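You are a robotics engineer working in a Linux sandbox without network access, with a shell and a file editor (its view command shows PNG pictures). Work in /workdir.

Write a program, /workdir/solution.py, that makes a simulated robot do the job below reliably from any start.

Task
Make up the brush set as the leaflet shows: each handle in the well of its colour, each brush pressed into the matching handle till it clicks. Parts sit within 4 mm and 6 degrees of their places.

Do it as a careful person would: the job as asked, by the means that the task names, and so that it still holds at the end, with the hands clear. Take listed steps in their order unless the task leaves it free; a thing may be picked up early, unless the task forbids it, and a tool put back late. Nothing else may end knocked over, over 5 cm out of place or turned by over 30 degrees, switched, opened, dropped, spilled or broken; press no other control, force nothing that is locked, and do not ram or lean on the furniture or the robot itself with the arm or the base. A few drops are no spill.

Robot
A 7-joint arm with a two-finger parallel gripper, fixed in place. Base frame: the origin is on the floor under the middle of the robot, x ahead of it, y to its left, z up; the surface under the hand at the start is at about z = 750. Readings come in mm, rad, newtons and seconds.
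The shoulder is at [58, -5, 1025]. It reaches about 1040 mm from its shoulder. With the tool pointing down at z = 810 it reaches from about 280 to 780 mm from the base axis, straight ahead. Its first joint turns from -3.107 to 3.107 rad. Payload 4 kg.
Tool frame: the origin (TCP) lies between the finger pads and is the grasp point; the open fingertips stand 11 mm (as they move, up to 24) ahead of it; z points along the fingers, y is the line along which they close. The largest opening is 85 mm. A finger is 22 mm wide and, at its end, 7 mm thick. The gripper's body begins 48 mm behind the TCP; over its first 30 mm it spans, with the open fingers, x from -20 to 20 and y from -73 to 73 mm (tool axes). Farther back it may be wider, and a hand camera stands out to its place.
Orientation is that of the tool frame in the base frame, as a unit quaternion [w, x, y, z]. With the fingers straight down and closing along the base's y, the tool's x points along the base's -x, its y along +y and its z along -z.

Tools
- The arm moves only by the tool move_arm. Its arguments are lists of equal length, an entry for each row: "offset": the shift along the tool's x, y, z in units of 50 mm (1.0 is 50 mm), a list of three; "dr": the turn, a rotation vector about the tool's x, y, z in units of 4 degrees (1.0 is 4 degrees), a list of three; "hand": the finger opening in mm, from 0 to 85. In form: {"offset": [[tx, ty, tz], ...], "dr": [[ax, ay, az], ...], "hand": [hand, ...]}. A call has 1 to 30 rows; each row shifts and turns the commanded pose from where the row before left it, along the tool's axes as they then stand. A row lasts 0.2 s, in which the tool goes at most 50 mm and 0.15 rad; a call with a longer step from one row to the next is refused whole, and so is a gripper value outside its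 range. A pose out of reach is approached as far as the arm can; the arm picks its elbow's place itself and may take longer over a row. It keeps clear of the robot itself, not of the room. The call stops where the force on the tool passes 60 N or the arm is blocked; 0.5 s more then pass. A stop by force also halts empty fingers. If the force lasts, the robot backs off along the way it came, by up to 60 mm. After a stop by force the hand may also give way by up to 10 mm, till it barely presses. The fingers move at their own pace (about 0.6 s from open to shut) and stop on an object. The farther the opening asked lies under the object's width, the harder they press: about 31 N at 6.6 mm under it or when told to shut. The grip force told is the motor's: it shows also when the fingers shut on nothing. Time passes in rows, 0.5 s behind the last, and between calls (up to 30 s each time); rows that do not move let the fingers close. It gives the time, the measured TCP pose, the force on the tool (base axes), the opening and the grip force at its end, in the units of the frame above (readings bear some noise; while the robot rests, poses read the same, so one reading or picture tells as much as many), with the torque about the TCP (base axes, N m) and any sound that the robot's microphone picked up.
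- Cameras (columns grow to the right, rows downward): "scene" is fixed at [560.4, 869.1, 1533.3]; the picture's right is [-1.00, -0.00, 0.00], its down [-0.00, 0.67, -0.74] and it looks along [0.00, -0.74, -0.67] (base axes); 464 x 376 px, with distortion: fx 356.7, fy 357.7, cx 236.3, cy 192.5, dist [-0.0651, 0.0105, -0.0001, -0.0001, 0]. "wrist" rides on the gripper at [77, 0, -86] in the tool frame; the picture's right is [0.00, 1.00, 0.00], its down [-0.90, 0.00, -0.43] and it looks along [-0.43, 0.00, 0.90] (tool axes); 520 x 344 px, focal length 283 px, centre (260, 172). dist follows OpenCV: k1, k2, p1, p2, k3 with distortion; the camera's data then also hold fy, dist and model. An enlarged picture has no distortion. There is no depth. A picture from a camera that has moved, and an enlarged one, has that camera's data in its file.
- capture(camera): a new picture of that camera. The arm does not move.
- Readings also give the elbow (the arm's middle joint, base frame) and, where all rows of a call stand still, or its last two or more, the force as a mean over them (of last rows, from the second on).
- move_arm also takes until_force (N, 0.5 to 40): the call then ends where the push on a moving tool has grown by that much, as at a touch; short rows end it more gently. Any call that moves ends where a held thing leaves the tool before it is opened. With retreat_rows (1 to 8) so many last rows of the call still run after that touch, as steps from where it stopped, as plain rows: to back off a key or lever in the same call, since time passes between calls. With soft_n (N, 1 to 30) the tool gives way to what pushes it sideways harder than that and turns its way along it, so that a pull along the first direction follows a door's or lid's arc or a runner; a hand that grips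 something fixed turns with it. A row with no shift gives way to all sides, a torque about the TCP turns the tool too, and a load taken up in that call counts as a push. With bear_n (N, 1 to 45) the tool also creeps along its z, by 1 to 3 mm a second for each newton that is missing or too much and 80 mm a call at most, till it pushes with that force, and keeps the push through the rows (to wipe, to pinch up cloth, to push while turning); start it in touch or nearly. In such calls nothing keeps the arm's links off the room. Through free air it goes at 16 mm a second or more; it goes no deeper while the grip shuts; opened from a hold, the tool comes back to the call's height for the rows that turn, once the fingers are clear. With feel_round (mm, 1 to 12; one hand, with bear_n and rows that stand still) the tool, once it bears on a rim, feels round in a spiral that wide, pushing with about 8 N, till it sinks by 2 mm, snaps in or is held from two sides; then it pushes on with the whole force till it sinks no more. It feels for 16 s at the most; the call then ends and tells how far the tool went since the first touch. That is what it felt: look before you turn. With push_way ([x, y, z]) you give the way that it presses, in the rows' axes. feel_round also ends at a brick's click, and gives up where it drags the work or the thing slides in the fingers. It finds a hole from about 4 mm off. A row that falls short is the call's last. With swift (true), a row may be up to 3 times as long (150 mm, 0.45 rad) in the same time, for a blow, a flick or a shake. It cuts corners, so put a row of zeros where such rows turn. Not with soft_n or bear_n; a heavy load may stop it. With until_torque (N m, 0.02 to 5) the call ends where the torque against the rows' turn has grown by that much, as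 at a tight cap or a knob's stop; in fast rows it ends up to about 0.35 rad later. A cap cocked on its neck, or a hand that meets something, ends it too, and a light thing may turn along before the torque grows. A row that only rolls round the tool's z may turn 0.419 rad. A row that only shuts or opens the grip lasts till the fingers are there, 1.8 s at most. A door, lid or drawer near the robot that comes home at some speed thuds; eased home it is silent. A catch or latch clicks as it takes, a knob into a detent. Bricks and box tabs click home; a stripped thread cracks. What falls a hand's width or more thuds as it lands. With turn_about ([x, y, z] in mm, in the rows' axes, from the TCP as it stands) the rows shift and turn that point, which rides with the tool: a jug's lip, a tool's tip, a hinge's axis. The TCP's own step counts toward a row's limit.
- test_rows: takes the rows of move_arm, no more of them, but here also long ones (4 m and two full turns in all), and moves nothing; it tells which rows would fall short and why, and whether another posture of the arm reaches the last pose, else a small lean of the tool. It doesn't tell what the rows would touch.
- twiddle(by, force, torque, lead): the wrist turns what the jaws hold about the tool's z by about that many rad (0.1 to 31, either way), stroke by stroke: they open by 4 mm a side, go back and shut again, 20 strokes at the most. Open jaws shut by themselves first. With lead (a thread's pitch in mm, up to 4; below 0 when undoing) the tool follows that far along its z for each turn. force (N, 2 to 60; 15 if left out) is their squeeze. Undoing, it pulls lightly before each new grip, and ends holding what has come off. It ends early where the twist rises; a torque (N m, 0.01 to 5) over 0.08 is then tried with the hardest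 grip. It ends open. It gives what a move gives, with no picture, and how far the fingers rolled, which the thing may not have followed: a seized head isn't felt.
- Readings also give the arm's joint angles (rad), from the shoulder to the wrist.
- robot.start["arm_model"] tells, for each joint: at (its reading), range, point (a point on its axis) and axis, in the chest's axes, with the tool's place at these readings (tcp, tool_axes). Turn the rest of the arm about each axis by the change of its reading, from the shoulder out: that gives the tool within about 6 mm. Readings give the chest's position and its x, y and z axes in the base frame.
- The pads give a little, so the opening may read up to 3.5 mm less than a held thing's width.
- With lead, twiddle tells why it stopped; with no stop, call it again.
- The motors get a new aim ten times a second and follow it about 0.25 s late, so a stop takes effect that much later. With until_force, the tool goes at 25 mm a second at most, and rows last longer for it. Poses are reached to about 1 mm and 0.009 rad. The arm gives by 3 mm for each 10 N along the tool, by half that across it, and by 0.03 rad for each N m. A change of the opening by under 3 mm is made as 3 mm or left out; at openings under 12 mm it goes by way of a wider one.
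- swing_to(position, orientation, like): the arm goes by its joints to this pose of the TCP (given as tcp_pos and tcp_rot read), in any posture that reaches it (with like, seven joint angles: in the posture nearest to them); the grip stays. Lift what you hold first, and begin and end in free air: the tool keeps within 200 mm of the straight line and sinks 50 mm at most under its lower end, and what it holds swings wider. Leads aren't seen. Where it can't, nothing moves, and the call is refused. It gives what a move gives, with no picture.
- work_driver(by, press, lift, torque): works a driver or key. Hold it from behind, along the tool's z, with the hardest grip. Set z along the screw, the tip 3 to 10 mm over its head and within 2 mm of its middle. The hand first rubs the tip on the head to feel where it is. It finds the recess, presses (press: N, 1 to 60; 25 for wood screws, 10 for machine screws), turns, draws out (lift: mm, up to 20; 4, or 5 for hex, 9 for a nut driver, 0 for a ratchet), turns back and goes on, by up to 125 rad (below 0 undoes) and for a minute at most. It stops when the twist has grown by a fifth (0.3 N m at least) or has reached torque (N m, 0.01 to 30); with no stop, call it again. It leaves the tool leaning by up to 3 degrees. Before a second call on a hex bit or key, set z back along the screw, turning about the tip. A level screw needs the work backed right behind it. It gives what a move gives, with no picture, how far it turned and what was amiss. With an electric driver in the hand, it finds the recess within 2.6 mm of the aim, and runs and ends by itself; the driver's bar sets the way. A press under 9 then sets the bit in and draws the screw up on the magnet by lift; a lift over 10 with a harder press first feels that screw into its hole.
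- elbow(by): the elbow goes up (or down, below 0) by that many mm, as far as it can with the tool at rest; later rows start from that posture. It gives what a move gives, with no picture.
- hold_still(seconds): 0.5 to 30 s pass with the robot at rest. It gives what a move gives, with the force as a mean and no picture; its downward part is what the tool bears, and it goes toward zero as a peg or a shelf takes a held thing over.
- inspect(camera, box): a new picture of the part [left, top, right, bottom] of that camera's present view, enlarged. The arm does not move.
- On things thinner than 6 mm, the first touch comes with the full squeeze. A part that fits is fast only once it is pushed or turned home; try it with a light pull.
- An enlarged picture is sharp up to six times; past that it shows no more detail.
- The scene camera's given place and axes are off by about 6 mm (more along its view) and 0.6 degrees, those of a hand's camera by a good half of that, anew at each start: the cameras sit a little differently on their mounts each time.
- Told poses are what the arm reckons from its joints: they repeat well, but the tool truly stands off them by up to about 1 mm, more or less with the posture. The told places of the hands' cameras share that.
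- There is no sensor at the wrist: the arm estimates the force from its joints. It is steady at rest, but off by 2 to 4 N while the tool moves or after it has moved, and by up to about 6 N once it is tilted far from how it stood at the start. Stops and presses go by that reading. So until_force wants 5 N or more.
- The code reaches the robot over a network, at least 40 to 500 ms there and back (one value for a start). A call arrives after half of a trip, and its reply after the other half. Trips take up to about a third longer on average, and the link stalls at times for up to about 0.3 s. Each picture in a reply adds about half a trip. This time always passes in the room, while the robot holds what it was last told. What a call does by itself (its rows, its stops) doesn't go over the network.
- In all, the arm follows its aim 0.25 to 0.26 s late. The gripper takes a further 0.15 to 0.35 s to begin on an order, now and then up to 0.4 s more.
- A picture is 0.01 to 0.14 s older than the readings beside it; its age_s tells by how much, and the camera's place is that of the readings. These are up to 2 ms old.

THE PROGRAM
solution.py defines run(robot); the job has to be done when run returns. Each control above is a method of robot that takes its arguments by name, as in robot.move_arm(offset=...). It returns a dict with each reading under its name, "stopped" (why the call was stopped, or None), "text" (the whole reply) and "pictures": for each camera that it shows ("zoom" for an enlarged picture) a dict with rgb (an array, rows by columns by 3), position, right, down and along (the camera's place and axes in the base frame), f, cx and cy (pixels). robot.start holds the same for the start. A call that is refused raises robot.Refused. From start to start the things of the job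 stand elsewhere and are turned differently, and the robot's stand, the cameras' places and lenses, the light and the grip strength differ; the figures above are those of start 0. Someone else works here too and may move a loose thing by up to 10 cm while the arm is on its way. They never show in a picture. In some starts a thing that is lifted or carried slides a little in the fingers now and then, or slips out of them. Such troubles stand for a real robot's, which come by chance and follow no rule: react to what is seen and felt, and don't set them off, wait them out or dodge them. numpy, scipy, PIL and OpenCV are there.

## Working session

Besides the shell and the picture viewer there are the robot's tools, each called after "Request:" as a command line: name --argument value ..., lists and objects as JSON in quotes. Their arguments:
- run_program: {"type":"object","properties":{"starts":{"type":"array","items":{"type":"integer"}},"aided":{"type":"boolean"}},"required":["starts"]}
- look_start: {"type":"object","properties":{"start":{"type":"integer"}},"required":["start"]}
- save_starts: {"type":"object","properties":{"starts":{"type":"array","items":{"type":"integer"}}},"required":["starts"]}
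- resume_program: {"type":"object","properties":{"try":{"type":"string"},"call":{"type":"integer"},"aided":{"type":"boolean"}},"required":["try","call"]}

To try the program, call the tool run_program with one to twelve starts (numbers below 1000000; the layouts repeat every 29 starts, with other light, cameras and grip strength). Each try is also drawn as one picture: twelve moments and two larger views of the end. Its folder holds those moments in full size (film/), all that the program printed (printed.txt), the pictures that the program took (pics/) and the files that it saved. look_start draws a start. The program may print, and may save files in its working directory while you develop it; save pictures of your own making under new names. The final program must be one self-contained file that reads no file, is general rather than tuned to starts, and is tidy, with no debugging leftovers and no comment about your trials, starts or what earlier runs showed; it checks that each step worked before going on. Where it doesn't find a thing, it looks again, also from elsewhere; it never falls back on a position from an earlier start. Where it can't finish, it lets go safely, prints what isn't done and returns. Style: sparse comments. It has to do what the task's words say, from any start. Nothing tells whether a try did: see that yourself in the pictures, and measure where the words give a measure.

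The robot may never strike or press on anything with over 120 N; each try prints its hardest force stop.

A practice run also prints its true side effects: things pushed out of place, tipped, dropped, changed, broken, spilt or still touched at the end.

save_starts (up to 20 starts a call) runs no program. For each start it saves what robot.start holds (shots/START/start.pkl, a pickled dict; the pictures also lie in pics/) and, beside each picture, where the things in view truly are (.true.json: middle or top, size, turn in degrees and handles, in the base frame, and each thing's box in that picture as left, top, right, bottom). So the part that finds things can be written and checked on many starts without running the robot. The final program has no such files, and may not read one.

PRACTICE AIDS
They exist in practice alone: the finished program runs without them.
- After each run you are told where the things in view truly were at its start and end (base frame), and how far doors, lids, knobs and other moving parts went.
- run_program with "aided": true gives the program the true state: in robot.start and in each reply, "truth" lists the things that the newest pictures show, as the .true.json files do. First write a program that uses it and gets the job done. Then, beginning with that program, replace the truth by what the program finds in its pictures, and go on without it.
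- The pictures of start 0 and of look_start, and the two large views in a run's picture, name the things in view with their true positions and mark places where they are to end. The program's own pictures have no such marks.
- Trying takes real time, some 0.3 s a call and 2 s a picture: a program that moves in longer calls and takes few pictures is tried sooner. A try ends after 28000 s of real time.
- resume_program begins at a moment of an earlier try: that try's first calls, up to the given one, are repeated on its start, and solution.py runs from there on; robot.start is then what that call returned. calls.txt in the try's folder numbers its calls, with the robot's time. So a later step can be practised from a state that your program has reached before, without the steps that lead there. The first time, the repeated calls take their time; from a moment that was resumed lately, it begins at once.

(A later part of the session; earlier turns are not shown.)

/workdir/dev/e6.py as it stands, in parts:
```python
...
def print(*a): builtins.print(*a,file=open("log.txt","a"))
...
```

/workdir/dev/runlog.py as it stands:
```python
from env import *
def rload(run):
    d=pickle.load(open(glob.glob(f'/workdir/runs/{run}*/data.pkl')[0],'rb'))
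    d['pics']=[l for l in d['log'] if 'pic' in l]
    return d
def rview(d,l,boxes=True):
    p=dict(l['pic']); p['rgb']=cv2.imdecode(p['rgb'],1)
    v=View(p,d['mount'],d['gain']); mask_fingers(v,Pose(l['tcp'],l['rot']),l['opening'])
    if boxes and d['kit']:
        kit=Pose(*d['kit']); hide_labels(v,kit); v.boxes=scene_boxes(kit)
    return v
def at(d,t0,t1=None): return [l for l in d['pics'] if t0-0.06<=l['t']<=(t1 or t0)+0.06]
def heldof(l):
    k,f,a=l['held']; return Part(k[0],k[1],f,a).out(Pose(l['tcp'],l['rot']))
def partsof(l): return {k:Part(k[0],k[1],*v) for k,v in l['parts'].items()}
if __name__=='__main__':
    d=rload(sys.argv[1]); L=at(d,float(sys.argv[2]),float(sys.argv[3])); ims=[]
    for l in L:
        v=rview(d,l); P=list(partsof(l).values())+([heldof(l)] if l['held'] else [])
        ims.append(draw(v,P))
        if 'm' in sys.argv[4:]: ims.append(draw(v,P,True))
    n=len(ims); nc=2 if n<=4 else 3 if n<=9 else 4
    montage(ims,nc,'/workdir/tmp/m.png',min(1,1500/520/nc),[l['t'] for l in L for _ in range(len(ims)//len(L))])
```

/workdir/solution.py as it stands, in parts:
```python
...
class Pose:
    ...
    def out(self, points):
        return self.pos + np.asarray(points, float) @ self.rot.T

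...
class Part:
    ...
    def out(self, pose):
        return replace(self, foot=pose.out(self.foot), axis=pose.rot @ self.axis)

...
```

Request:
run_program --starts '[18]' --aided true

```text
start 18: the program ran to its end; ended at 100 s after 59 calls; force stops 0; side effects: set brush purple on the floor; picture: runs/015_start18/film.png
truly, at the start (base frame, mm): red brush handle middle [488.0, 151.0, 797.0], turned -22.0 degrees; orange brush handle middle [443.0, 79.0, 785.0], turned 28.0 degrees; yellow brush handle middle [623.0, 253.0, 797.0], turned -50.0 degrees; green brush handle middle [678.0, 256.0, 797.0], turned -178.0 degrees; blue brush handle middle [529.0, 166.0, 797.0], turned 79.0 degrees; purple brush handle middle [744.0, 394.0, 797.0], turned -94.0 degrees; red tube brush middle [665.0, -138.0, 824.0], turned 0.0 degrees; orange tube brush middle [535.0, -202.0, 824.0], turned 0.0 degrees; yellow tube brush middle [600.0, -138.0, 824.0], turned 0.0 degrees; green tube brush middle [665.0, -202.0, 824.0], turned 0.0 degrees; blue tube brush middle [563.0, -55.0, 777.0], turned 71.0 degrees; purple tube brush middle [517.0, -246.0, 780.0], turned 54.0 degrees; brush set kit board middle [635.0, 80.0, 764.0], turned -90.0 degrees; white brush stand middle [730.0, 80.0, 778.0], turned -90.0 degrees
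truly, at the end (base frame, mm): red brush handle middle [488.0, 151.0, 797.0], turned -22.0 degrees; orange brush handle middle [443.0, 79.0, 785.0], turned 28.0 degrees; yellow brush handle middle [623.0, 253.0, 797.0], turned -50.0 degrees; green brush handle middle [678.0, 256.0, 797.0], turned -178.0 degrees; blue brush handle middle [529.0, 166.0, 797.0], turned 79.0 degrees; purple brush handle middle [744.0, 394.0, 797.0], turned -94.0 degrees; red tube brush middle [665.0, -138.0, 824.0], turned 0.0 degrees; orange tube brush middle [535.0, -202.0, 824.0], turned 0.0 degrees; yellow tube brush middle [600.0, -138.0, 824.0], turned 0.0 degrees; green tube brush middle [665.0, -202.0, 824.0], turned 0.0 degrees; blue tube brush middle [568.0, -46.0, 777.0], turned 59.0 degrees; white brush stand middle [730.0, 81.0, 778.0], turned -90.0 degrees; brush set kit board middle [635.0, 80.0, 764.0], turned -90.0 degrees; brush set leaflet middle [973.0, 214.0, 883.0], turned -94.0 degrees; nylon stock carton middle [1050.0, -260.0, 665.0], turned 0.0 degrees
10 [  20.8 -157.1   47. ] [-0.7  2.1  0.2] stopped in row 10: the force o
20 [  20.3 -156.6   46.7] [-0.6 -0.2  0. ] stopped in row 10: the force o
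```

```bash
cd /workdir && cp tmp/keep.py solution.py; cut -c1-100 runs/015_start18/log.txt; grep -o ".purple brush.[^)]*)" runs/015_start18/log.txt runs/014_start18/log.txt; cat runs/015_start18/sync.txt | tail -9 | cut -c1-70; ls runs/015_start18/film; cd dev; python3 - <<'EOF'
from runlog import *
d=rload('014_start18'); nm='purple tube brush'; last=None; out=[]
for l in d['pics']:
    if nm in l['truth']:
        c=l['truth'][nm]['centre']
        if last is None or np.linalg.norm(np.subtract(c,last))>0.5: out.append((l['t'],[int(x) for x in c])); last=c
print(out)
EOF
```

```text
  28.2 kit [729.5  79.2 747.7] [-3.329e+00 -2.994e+00  5.079e+00 -2.000e-03  0.000e+00 -5.000e-03] [
  63.3 survey 11 [('yellow brush', [-130.0, -217.0, 15.0], [-0.0, -0.0, 1.0]), ('red handle', [-242.
  94.4   reply stopped in row 10: the force on the tool changed by as much as was asked; the command
  96.9   reply stopped in row 10: the force on the tool changed by as much as was asked; the command
  99.4 cpu 28.07
runs/015_start18/log.txt:'purple brush', [-273.0, -326.0, 32.0], [1.0, 0.0, -0.0])
runs/014_start18/log.txt:'purple brush', [-273.0, -326.0, 32.0], [1.0, -0.0, -0.0])
  59.9 [340.  79. 988.] [ 0.2  0.4 -0.1] [-0.    -0.002 -0.   ] [-0.94
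  63.3 [ 340. -201.  988.] [ 0.7 -0.1  0.1] [-0.    -0.002 -0.   ] [-1
  85.3 [ 340. -201.  988.] [0.4 0.1 0.1] [-0.    -0.002 -0.   ] [-1.62
  91.0 [750. -91. 803.] [ 0.1 -0.6 -0. ] [-0.002  0.004  0.002] [-0.57
  91.7 [750. -91. 795.] [ 0.4 -0.3  0.3] [-0.003  0.004  0.004] [-0.57
  94.4 [750. -78. 795.] [ 0.8  0.  -0. ] [-0.003  0.004 -0.005] [-0.55
  96.9 [750. -77. 795.] [ 0.3  0.  -0.3] [-0.011  0.001 -0.01 ] [-0.54
  97.6 [750. -97. 795.] [ 0.5  0.9 -0.2] [0.001 0.002 0.002] [-0.57  1
  99.4 [750. -97. 945.] [0.4 0.4 0.5] [-0.002  0.004  0.002] [-0.55  1
00_0s.png
01_0s.png
02_17s.png
03_23s.png
04_28s.png
05_35s.png
06_47s.png
07_53s.png
08_60s.png
09_85s.png
10_97s.png
11_100s.png
[(14.2, [517, -246, 780]), (526.8, [737, -37, 916]), (549.4, [737, -36, 885])]
```

View /workdir/runs/015_start18/film.png

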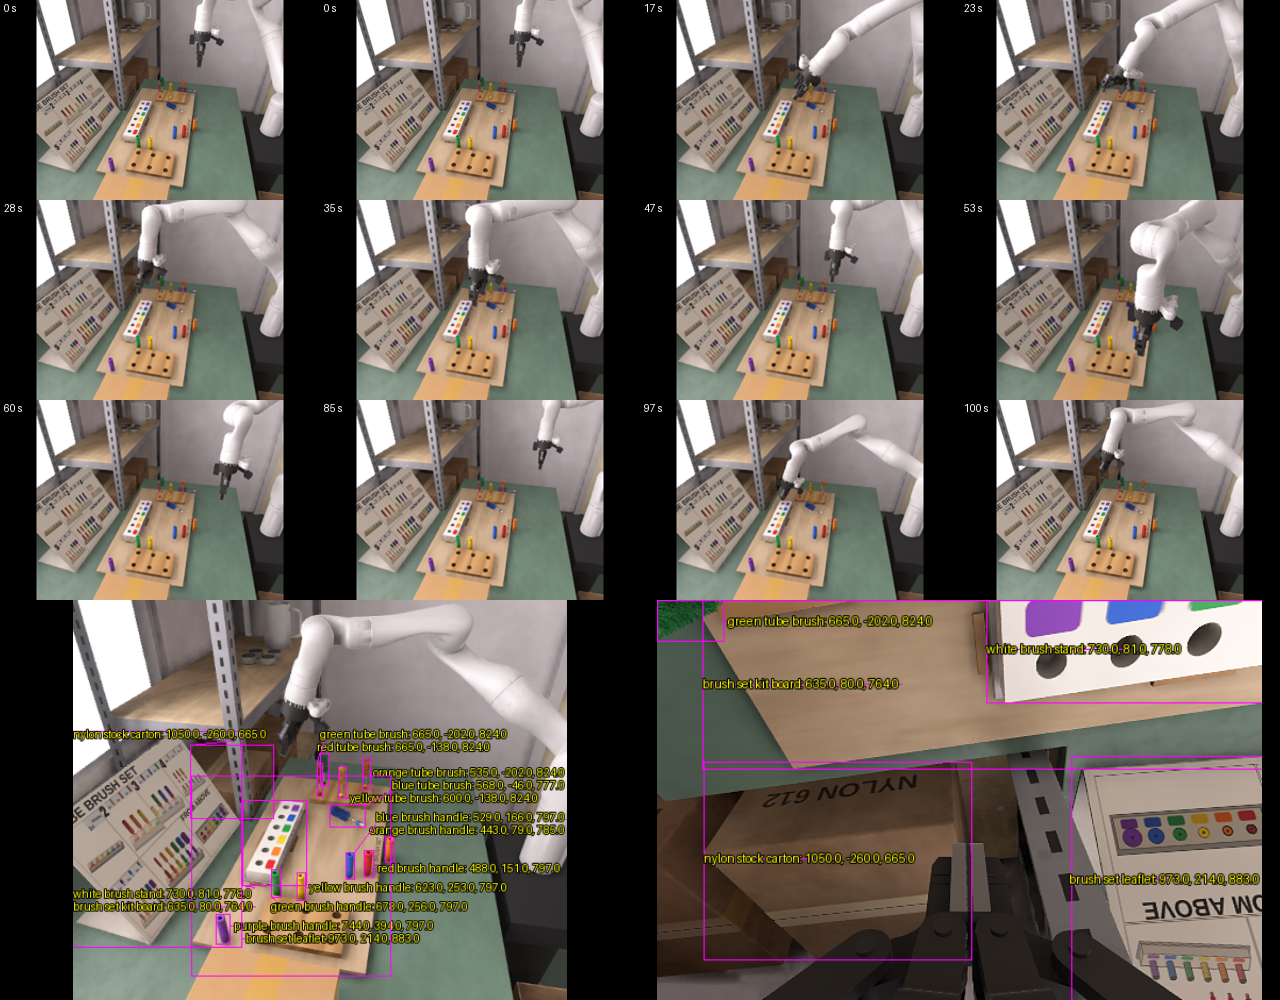

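```bash
cd /workdir; ls; ls runs | tail -30; ls runs/015_start18 runs/015_start18/film; wc -l src/*.py
```

```text
__pycache__
build.sh
dev
pics
runs
shots
solution.py
src
start0
tmp
010_start13
010_start16
011_start12
011_start14
011_start19
011_start2
011_start20
011_start21
011_start26
011_start28
011_start6
011_start7
012_start0
013_start13
013_start14
013_start20
013_start6
014_start12
014_start16
014_start17
014_start18
014_start19
014_start20
014_start21
014_start23
014_start25
014_start26
014_start28
014_start7
015_start18
runs/015_start18:
calls.txt
film
film.png
log.txt
pics
printed.txt
solution.py
sync.txt

runs/015_start18/film:
00_0s.png
01_0s.png
02_17s.png
03_23s.png
04_28s.png
05_35s.png
06_47s.png
07_53s.png
08_60s.png
09_85s.png
10_97s.png
11_100s.png
  119 src/10_base.py
  149 src/15_shapes.py
  115 src/20_arm.py
  207 src/30_view.py
  206 src/40_find.py
  135 src/50_plan.py
  464 src/60_job.py
 1395 total
```

```bash
cd /workdir; cat src/10_base.py src/15_shapes.py src/20_arm.py
```

```text
"""Makes up the tube brush set: handles into their wells, then brushes into the handles."""
from collections import Counter
from contextlib import suppress
from dataclasses import dataclass, replace
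from functools import lru_cache
from itertools import product

import cv2
import numpy as np
from scipy import ndimage
from scipy.optimize import least_squares
from scipy.spatial.transform import Rotation

COLOURS = ("red", "orange", "yellow", "green", "blue", "purple")
TABLE_Z = 750.0

# Kit sizes in mm. Kit frame: origin on the table under the stand's middle, x to the back, y to the red end.
STAND_TOP, WELL_FLOOR, BOARD_TOP, RACK_TOP = 44.0, 18.0, 12.0, 28.0
WELL_X, WELL_R, PITCH = 8.0, 9.65, 46.0
LABEL_X, LABEL_HALF = -18.5, (9.5, 15.5)
PAINT = np.array([[.80, .15, .17], [.95, .48, .15], [.95, .80, .20], [.22, .62, .33], [.18, .37, .78], [.48, .22, .66]])
BOARD = (-270, -330, -50), (80, 330, BOARD_TOP)
RACKS = ((-220, -305, 0), (-40, -195, RACK_TOP)), ((-220, 195, 0), (-40, 305, RACK_TOP))
STAND = (-40, -150, 0), (40, 150, STAND_TOP)
BACKDROP = (115, -900, 0), (400, 900, 900)
CARTON_SIZE = (220.0, 240.0, 110.0)
HANDLE_LENGTH, HANDLE_R, GROOVE_PITCH = 70.0, 9.0, 5.0
HANDLE_RINGS = [(0.0, 7.2), (2.0, 8.55), (5.0, 9.0), (69.0, 9.0), (70.0, 8.0)]
BRUSH_LENGTH, PLUG_LENGTH, BRISTLES = 121.0, 14.0, (57.0, 114.0)
BRISTLE_R = (6.0, 8.0, 10.0, 12.5, 15.0, 18.0)
COLLAR = [(14.0, 6.27), (22.9, 6.27), (25.8, 3.2)]
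BEAD = [(114.0, 2.7), (118.0, 2.7), (120.0, 1.9), (121.0, 0.5)]

# For each colour, the least saturation at each hue; wood and cardboard lie between orange and yellow.
TINTS = (((-16, -10, 8, 11), (1, .32, .32, .4)), ((11, 19, 21.5, 23.5, 27, 31), (.4, .4, .55, .72, .76, 1)),
         ((34, 38, 40.5, 50, 66), (1, .66, .52, .54, .44)), ((66, 80, 150, 165), (.36, .26, .25, 1)),
         ((190, 200, 248), (1, .2, .17)), ((252, 300, 335, 344), (.17, .17, .25, 1)))
PLAIN, HIDDEN = 6, 7
BOARD_PAINT = np.array([1.18, 1.0, 0.8])

# Camera stations over the kit (x, y, turn); the second round is for what the first has missed.
SURVEYS = (((-130, 300), (-130, 100), (-130, -100), (-130, -300), (-260, -340), (-260, -120), (-260, 100),
            (-260, 320), (-390, 280), (-390, 0), (-390, -280)),
           ((-330, -330, -1.6), (-130, -400, -1.6), (-20, -330, -1.6), (-130, -60, -1.6), (-330, 60, -1.6),
            (-330, 380, -1.6), (-160, 400, -1.6), (-20, 300, -1.6), (-20, 0, -1.6)))
HOVER = 24
# Spots to feel for an opening (ahead of the camera, sideways), in rounds; depth is what a camera tells least well.
NUDGES = (((0, 0), (3, 0), (-3, 0)), ((0, 0), (5.5, 0), (-5.5, 0)), ((1, 2.5), (1, -2.5), (-2, 2.5), (-2, -2.5)))
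PRESSES = (18, 28, 38)

UP = np.array([0.0, 0.0, 1.0])
DOWN = np.diag([-1.0, 1.0, -1.0])


def vec(*values):
    return np.array(values, float)


def unit(v):
    return v / np.maximum(np.linalg.norm(v, axis=-1, keepdims=True), 1e-9)


def turn(rotvec):
    return Rotation.from_rotvec(rotvec).as_matrix()


def rotvec(matrix):
    return Rotation.from_matrix(matrix).as_rotvec()


def wrap(angle):
    return (angle + np.pi) % (2 * np.pi) - np.pi


def heading(v):
    return np.arctan2(v[..., 1], v[..., 0])


def across(axis):
    """Two unit vectors at right angles to the axis and to each other."""
    first = unit(np.cross(axis, UP if abs(axis[2]) < 0.9 else vec(1, 0, 0)))
    return first, np.cross(axis, first)


def aimed(azimuth, lean):
    """Tool axes for fingers that lean from straight down towards the azimuth, camera on the low side."""
    return turn(UP * azimuth) @ turn(vec(0, -lean, 0)) @ DOWN


def well_y(colour):
    return PITCH * (2.5 - colour)


@dataclass
class Pose:
    pos: np.ndarray
    rot: np.ndarray

    def out(self, points):
        return self.pos + np.asarray(points, float) @ self.rot.T

    def into(self, points):
        return (np.asarray(points, float) - self.pos) @ self.rot

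    def moved(self, shift):
        return Pose(self.pos + shift, self.rot)

    def at_height(self, z):
        return Pose(vec(self.pos[0], self.pos[1], z), self.rot)

    @property
    def yaw(self):
        return heading(self.rot[:, 0])


class Trouble(Exception):
    """A step did not work as planned."""




@dataclass
class Part:
    """A handle or a brush. The axis runs from the foot, which goes in first, to the top."""
    brush: bool
    colour: int
    foot: np.ndarray
    axis: np.ndarray

    @property
    def key(self):
        return self.brush, self.colour

    @property
    def name(self):
        return COLOURS[self.colour] + (" brush" if self.brush else " handle")

    @property
    def length(self):
        return BRUSH_LENGTH if self.brush else HANDLE_LENGTH

    @property
    def radius(self):
        return BRISTLE_R[self.colour] if self.brush else HANDLE_R

    @property
    def body(self):
        """The stretch of the axis that the fingers can take."""
        return BRISTLES if self.brush else (0.0, HANDLE_LENGTH)

    @property
    def middle(self):
        return self.at(self.length / 2)

    @property
    def pieces(self):
        """The coloured convex pieces, as rings (place on the axis, radius); the body comes first."""
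        if self.brush:
            low, high, radius = *BRISTLES, self.radius - 0.3
            return [[(low, 0.6 * radius), (low + 2, radius), (high - 2, radius), (high, 0.6 * radius)], COLLAR, BEAD]
        return [HANDLE_RINGS]

    @property
    def slabs(self):
        """The whole part as short cylinders, two rings each."""
        cuts = np.linspace(*self.body, 5)
        slabs = [[(low, self.radius), (high, self.radius)] for low, high in zip(cuts, cuts[1:])]
        if self.brush:
            slabs += [[(0, 3.5), (PLUG_LENGTH, 3.5)], COLLAR[::2], [(25, 2), (BRISTLES[0], 2)], BEAD[::2]]
        return slabs

    @property
    def skin(self):
        return np.vstack([self.rings(slab, 12) for slab in self.slabs])

    def at(self, place):
        return self.foot + np.multiply.outer(place, self.axis)

    def rings(self, rings, count=24, grow=0.0):
        angles = np.arange(count) * 2 * np.pi / count
        circle = np.column_stack([np.cos(angles), np.sin(angles)]) @ across(self.axis)
        return np.vstack([self.at(place) + (radius + grow) * circle for place, radius in rings])

    def out(self, pose):
        return replace(self, foot=pose.out(self.foot), axis=pose.rot @ self.axis)

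    def into(self, pose):
        return replace(self, foot=pose.into(self.foot), axis=self.axis @ pose.rot)

    def slid(self, slide, swing):
        """For a part in the tool frame: slid along its axis and swung between the pads."""
        rot = turn(vec(0, swing, 0))
        return self.out(Pose(10 * UP - rot @ (10 * UP + slide * self.axis), rot))

    def distance(self, point):
        return np.linalg.norm(point - self.at(np.clip((point - self.foot) @ self.axis, 0, self.length)))

    def gap(self, other):
        """The larger of the distances between the two parts' like ends."""
        return max(np.linalg.norm(self.at(s) - other.at(s)) for s in (0, self.length))


@dataclass
class Box:
    frame: Pose
    low: tuple
    high: tuple

    @property
    def lid(self):
        (x0, y0, _), (x1, y1, top) = self.low, self.high
        return self.frame.out([[x0, y0, top], [x1, y0, top], [x1, y1, top], [x0, y1, top]])

    def top_at(self, points):
        local = self.frame.into(points)[..., :2]
        inside = ((local > self.low[:2]) & (local < self.high[:2])).all(-1)
        return np.where(inside, self.frame.pos[2] + self.high[2], self.frame.pos[2])

    def hides(self, eye, points):
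        """Whether the box stands between the eye and each point."""
        start = self.frame.into(eye)
        ways = self.frame.into(points) - start + 1e-6
        low, high = (np.add(self.low, 1.5) - start) / ways, (np.subtract(self.high, 1.5) - start) / ways
        return np.minimum(low, high).max(-1) < np.minimum(np.maximum(low, high).min(-1), 1)


def finger_tip(opening):
    """How far the fingertips stand ahead of the TCP: the fingers shut along an arc."""
    return np.sqrt(57.5 ** 2 - (opening / 2 - 5.5) ** 2) - 33


def finger_sections(opening):
    """Cross-sections of both fingers in the tool frame: z, x from, x to, y from, y to."""
    tip, half = finger_tip(opening), opening / 2
    finger = np.array([[tip, -11, 11, half, half + 7], [tip - 7, -11, 11, half, half + 14],
                       [tip - 32, -11, 11, half, half + 16], [tip - 43, -14, 14, half, half + 32],
                       [tip - 60, -20, 20, half, half + 33], [-72, -20, 20, 0, max(66, half + 31)]])
    return [finger, finger * [1, 1, 1, -1, -1]]


HAND_SECTIONS = [np.array(sections, float) for sections in (
    [[-46, -20, 20, -38, 38], [-72, -20, 20, -66, 66], [-95, -38, 38, -45, 45], [-340, -45, 45, -45, 45]],
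    [[-82, -57, 0, -25, 25], [-127, -57, 0, -25, 25]],
    [[-68, 60, 75, -16, 16], [-82, 20, 98, -16, 16], [-120, 20, 98, -16, 16]],
    [[-133, 0, 78, -50, 50], [-177, 0, 78, -50, 50]])]


def corners(sections):
    return sections[:, [[1, 3, 0], [2, 3, 0], [2, 4, 0], [1, 4, 0]]]


def surface(solids, spacing):
    points = []
    for sections in solids:
        for near, far in zip(sections, sections[1:]):
            sizes = np.abs([far[0] - near[0], far[2] - far[1], far[4] - far[3]])
            grid = np.stack(np.meshgrid(*(np.linspace(0, 1, int(size / spacing) + 2) for size in sizes)), -1)
            t, u, v = grid[(grid % 1 == 0).any(-1)].T
            z, x0, x1, y0, y1 = (near + t[:, None] * (far - near)).T
            points.append(np.column_stack([x0 + u * (x1 - x0), y0 + v * (y1 - y0), z]))
    return np.vstack(points)


@lru_cache(maxsize=32)
def hand_skin(*openings):
    """Points on the hand in the tool frame, with the fingers at each of the openings."""
    fingers = [finger for opening in openings for finger in finger_sections(opening)]
    return np.unique(np.vstack([surface(fingers, 9.0), surface(HAND_SECTIONS, 16.0)]).round(1), axis=0)
def lean_and_yaw(rot):
    axis = np.cross(-UP, rot[:, 2])
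    lean = unit(axis) * np.arctan2(np.linalg.norm(axis), -rot[2, 2])
    return lean, heading((turn(-lean) @ rot @ DOWN)[:, 0])


def between(start, end, winding=0, step=50.0, arc=False):
    """Poses from start (left out) to end, straight or round the base. The roll takes so many extra turns."""
    (lean0, yaw0), (lean1, yaw1) = lean_and_yaw(start.rot), lean_and_yaw(end.rot)
    roll = wrap(yaw1 - yaw0) + 2 * np.pi * winding
    angle = np.hypot(roll, np.linalg.norm(lean1 - lean0)) + 0.3 * np.linalg.norm(lean1 - lean0)
    sweep = wrap(heading(end.pos) - heading(start.pos)) if arc else 0.0
    way = turn(-UP * sweep) @ end.pos - start.pos
    length = np.linalg.norm(way) + abs(sweep) * max(np.hypot(*start.pos[:2]), np.hypot(*end.pos[:2]))
    count = max(1, int(np.ceil(max(length / step, angle / 0.14))))
    return [Pose(turn(UP * sweep * s) @ (start.pos + s * way),
                 turn(lean0 + s * (lean1 - lean0)) @ turn(UP * (yaw0 + s * roll)) @ DOWN)
            for s in np.arange(1, count + 1) / count]


class Arm:
    """Keeps track of the commanded pose and turns lists of poses into rows."""

    def __init__(self, robot):
        self.robot = robot
        self.hand = 85.0
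        self.clicked = False
        self.take(robot.start)
        self.aim = self.pose
        model = robot.start["arm_model"]
        joints = np.array(model["point"]) + robot.start["chest position"]
        self.shoulder = joints[1]
        self.span = np.linalg.norm(joints[3] - joints[1]) + np.linalg.norm(joints[5] - joints[3])
        self.hand_length = np.linalg.norm(np.subtract(model["point"][5], model["tcp"]))

    def take(self, reply):
        w, x, y, z = reply["tcp_rot"]
        self.pose = Pose(np.array(reply["tcp_pos"], float), Rotation.from_quat([x, y, z, w]).as_matrix())
        self.force = np.array(reply["contact_force"], float)
        self.opening = reply["opening"]
        self.joints = np.array(reply["joint angles"], float)
        self.stopped = reply["stopped"] or ""
        self.clicked |= "snap" in reply["text"] or "click" in reply["text"]
        dbg_reply(self, reply)

    def slack(self, pos, rot):
        """How far the wrist stays inside the arm's span, in mm."""
        return self.span - np.linalg.norm(pos - self.hand_length * rot[..., 2] - self.shoulder, axis=-1)

    def windings(self, end):
        """Extra turns of the roll on the way to the pose, those first that suit the last joint's range."""
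        roll = wrap(lean_and_yaw(end.rot)[1] - lean_and_yaw(self.aim.rot)[1])
        after = self.joints[6] + roll - wrap(heading(end.pos) - heading(self.aim.pos))
        other = -1 if after > 0 else 1
        return (0, other) if abs(after) < np.pi + 0.2 else (other, 0)

    def rows(self, poses):
        pairs = list(zip([self.aim] + poses, poses))
        return dict(offset=[(a.into(b.pos) / 50).tolist() for a, b in pairs],
                    dr=[(np.degrees(rotvec(a.rot.T @ b.rot)) / 4).tolist() for a, b in pairs],
                    hand=[float(self.hand)] * len(poses))

    def can_follow(self, poses):
        kept = [poses[i] for i in np.unique(np.linspace(0, len(poses) - 1, 30).round().astype(int))]
        try:
            return "fall short" not in self.robot.test_rows(**self.rows(kept))["text"]
        except self.robot.Refused:
            return False

    def follow(self, poses, **options):
        """Runs through the poses, one a row. False if the call was stopped."""
        for first in range(0, len(poses), 30):
            chunk = poses[first:first + 30]
            start = self.aim
            self.take(self.robot.move_arm(**self.rows(chunk), **options))
            self.aim = chunk[-1]
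            if "row's line" in self.stopped:
                way = unit(self.aim.pos - start.pos)
                self.aim = Pose(start.pos + way * (way @ (self.pose.pos - start.pos)), self.aim.rot)
            elif self.stopped:
                self.aim = self.pose
            dbg_sync(self)
            if self.stopped:
                return False
        return True

    def line(self, end, step=25.0, **options):
        return self.follow(between(self.aim, end, step=step), **options)

    def shift(self, by, step=25.0, **options):
        return self.line(self.aim.moved(by), step, **options)

    def grip(self, opening):
        self.hand = opening
        self.follow([self.aim])

    def home_in(self, goal, within=0.5):
        """Brings the measured pose to the goal, in free air."""
        if np.linalg.norm(goal.pos - self.aim.pos) > 0.1:
            self.line(goal, 8.0)
        for _ in range(2):
            error = goal.pos - self.pose.pos
            if within < np.linalg.norm(error) < 15:
                self.follow([self.aim.moved(error + 3 * UP), self.aim.moved(error)])

    def swing(self, end, like):
        x, y, z, w = Rotation.from_matrix(end.rot).as_quat().tolist()
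        try:
            self.take(self.robot.swing_to(position=end.pos.tolist(), orientation=[w, x, y, z], like=like))
        except self.robot.Refused:
            return False
        self.aim = self.pose if self.stopped else end
        return not self.stopped
```

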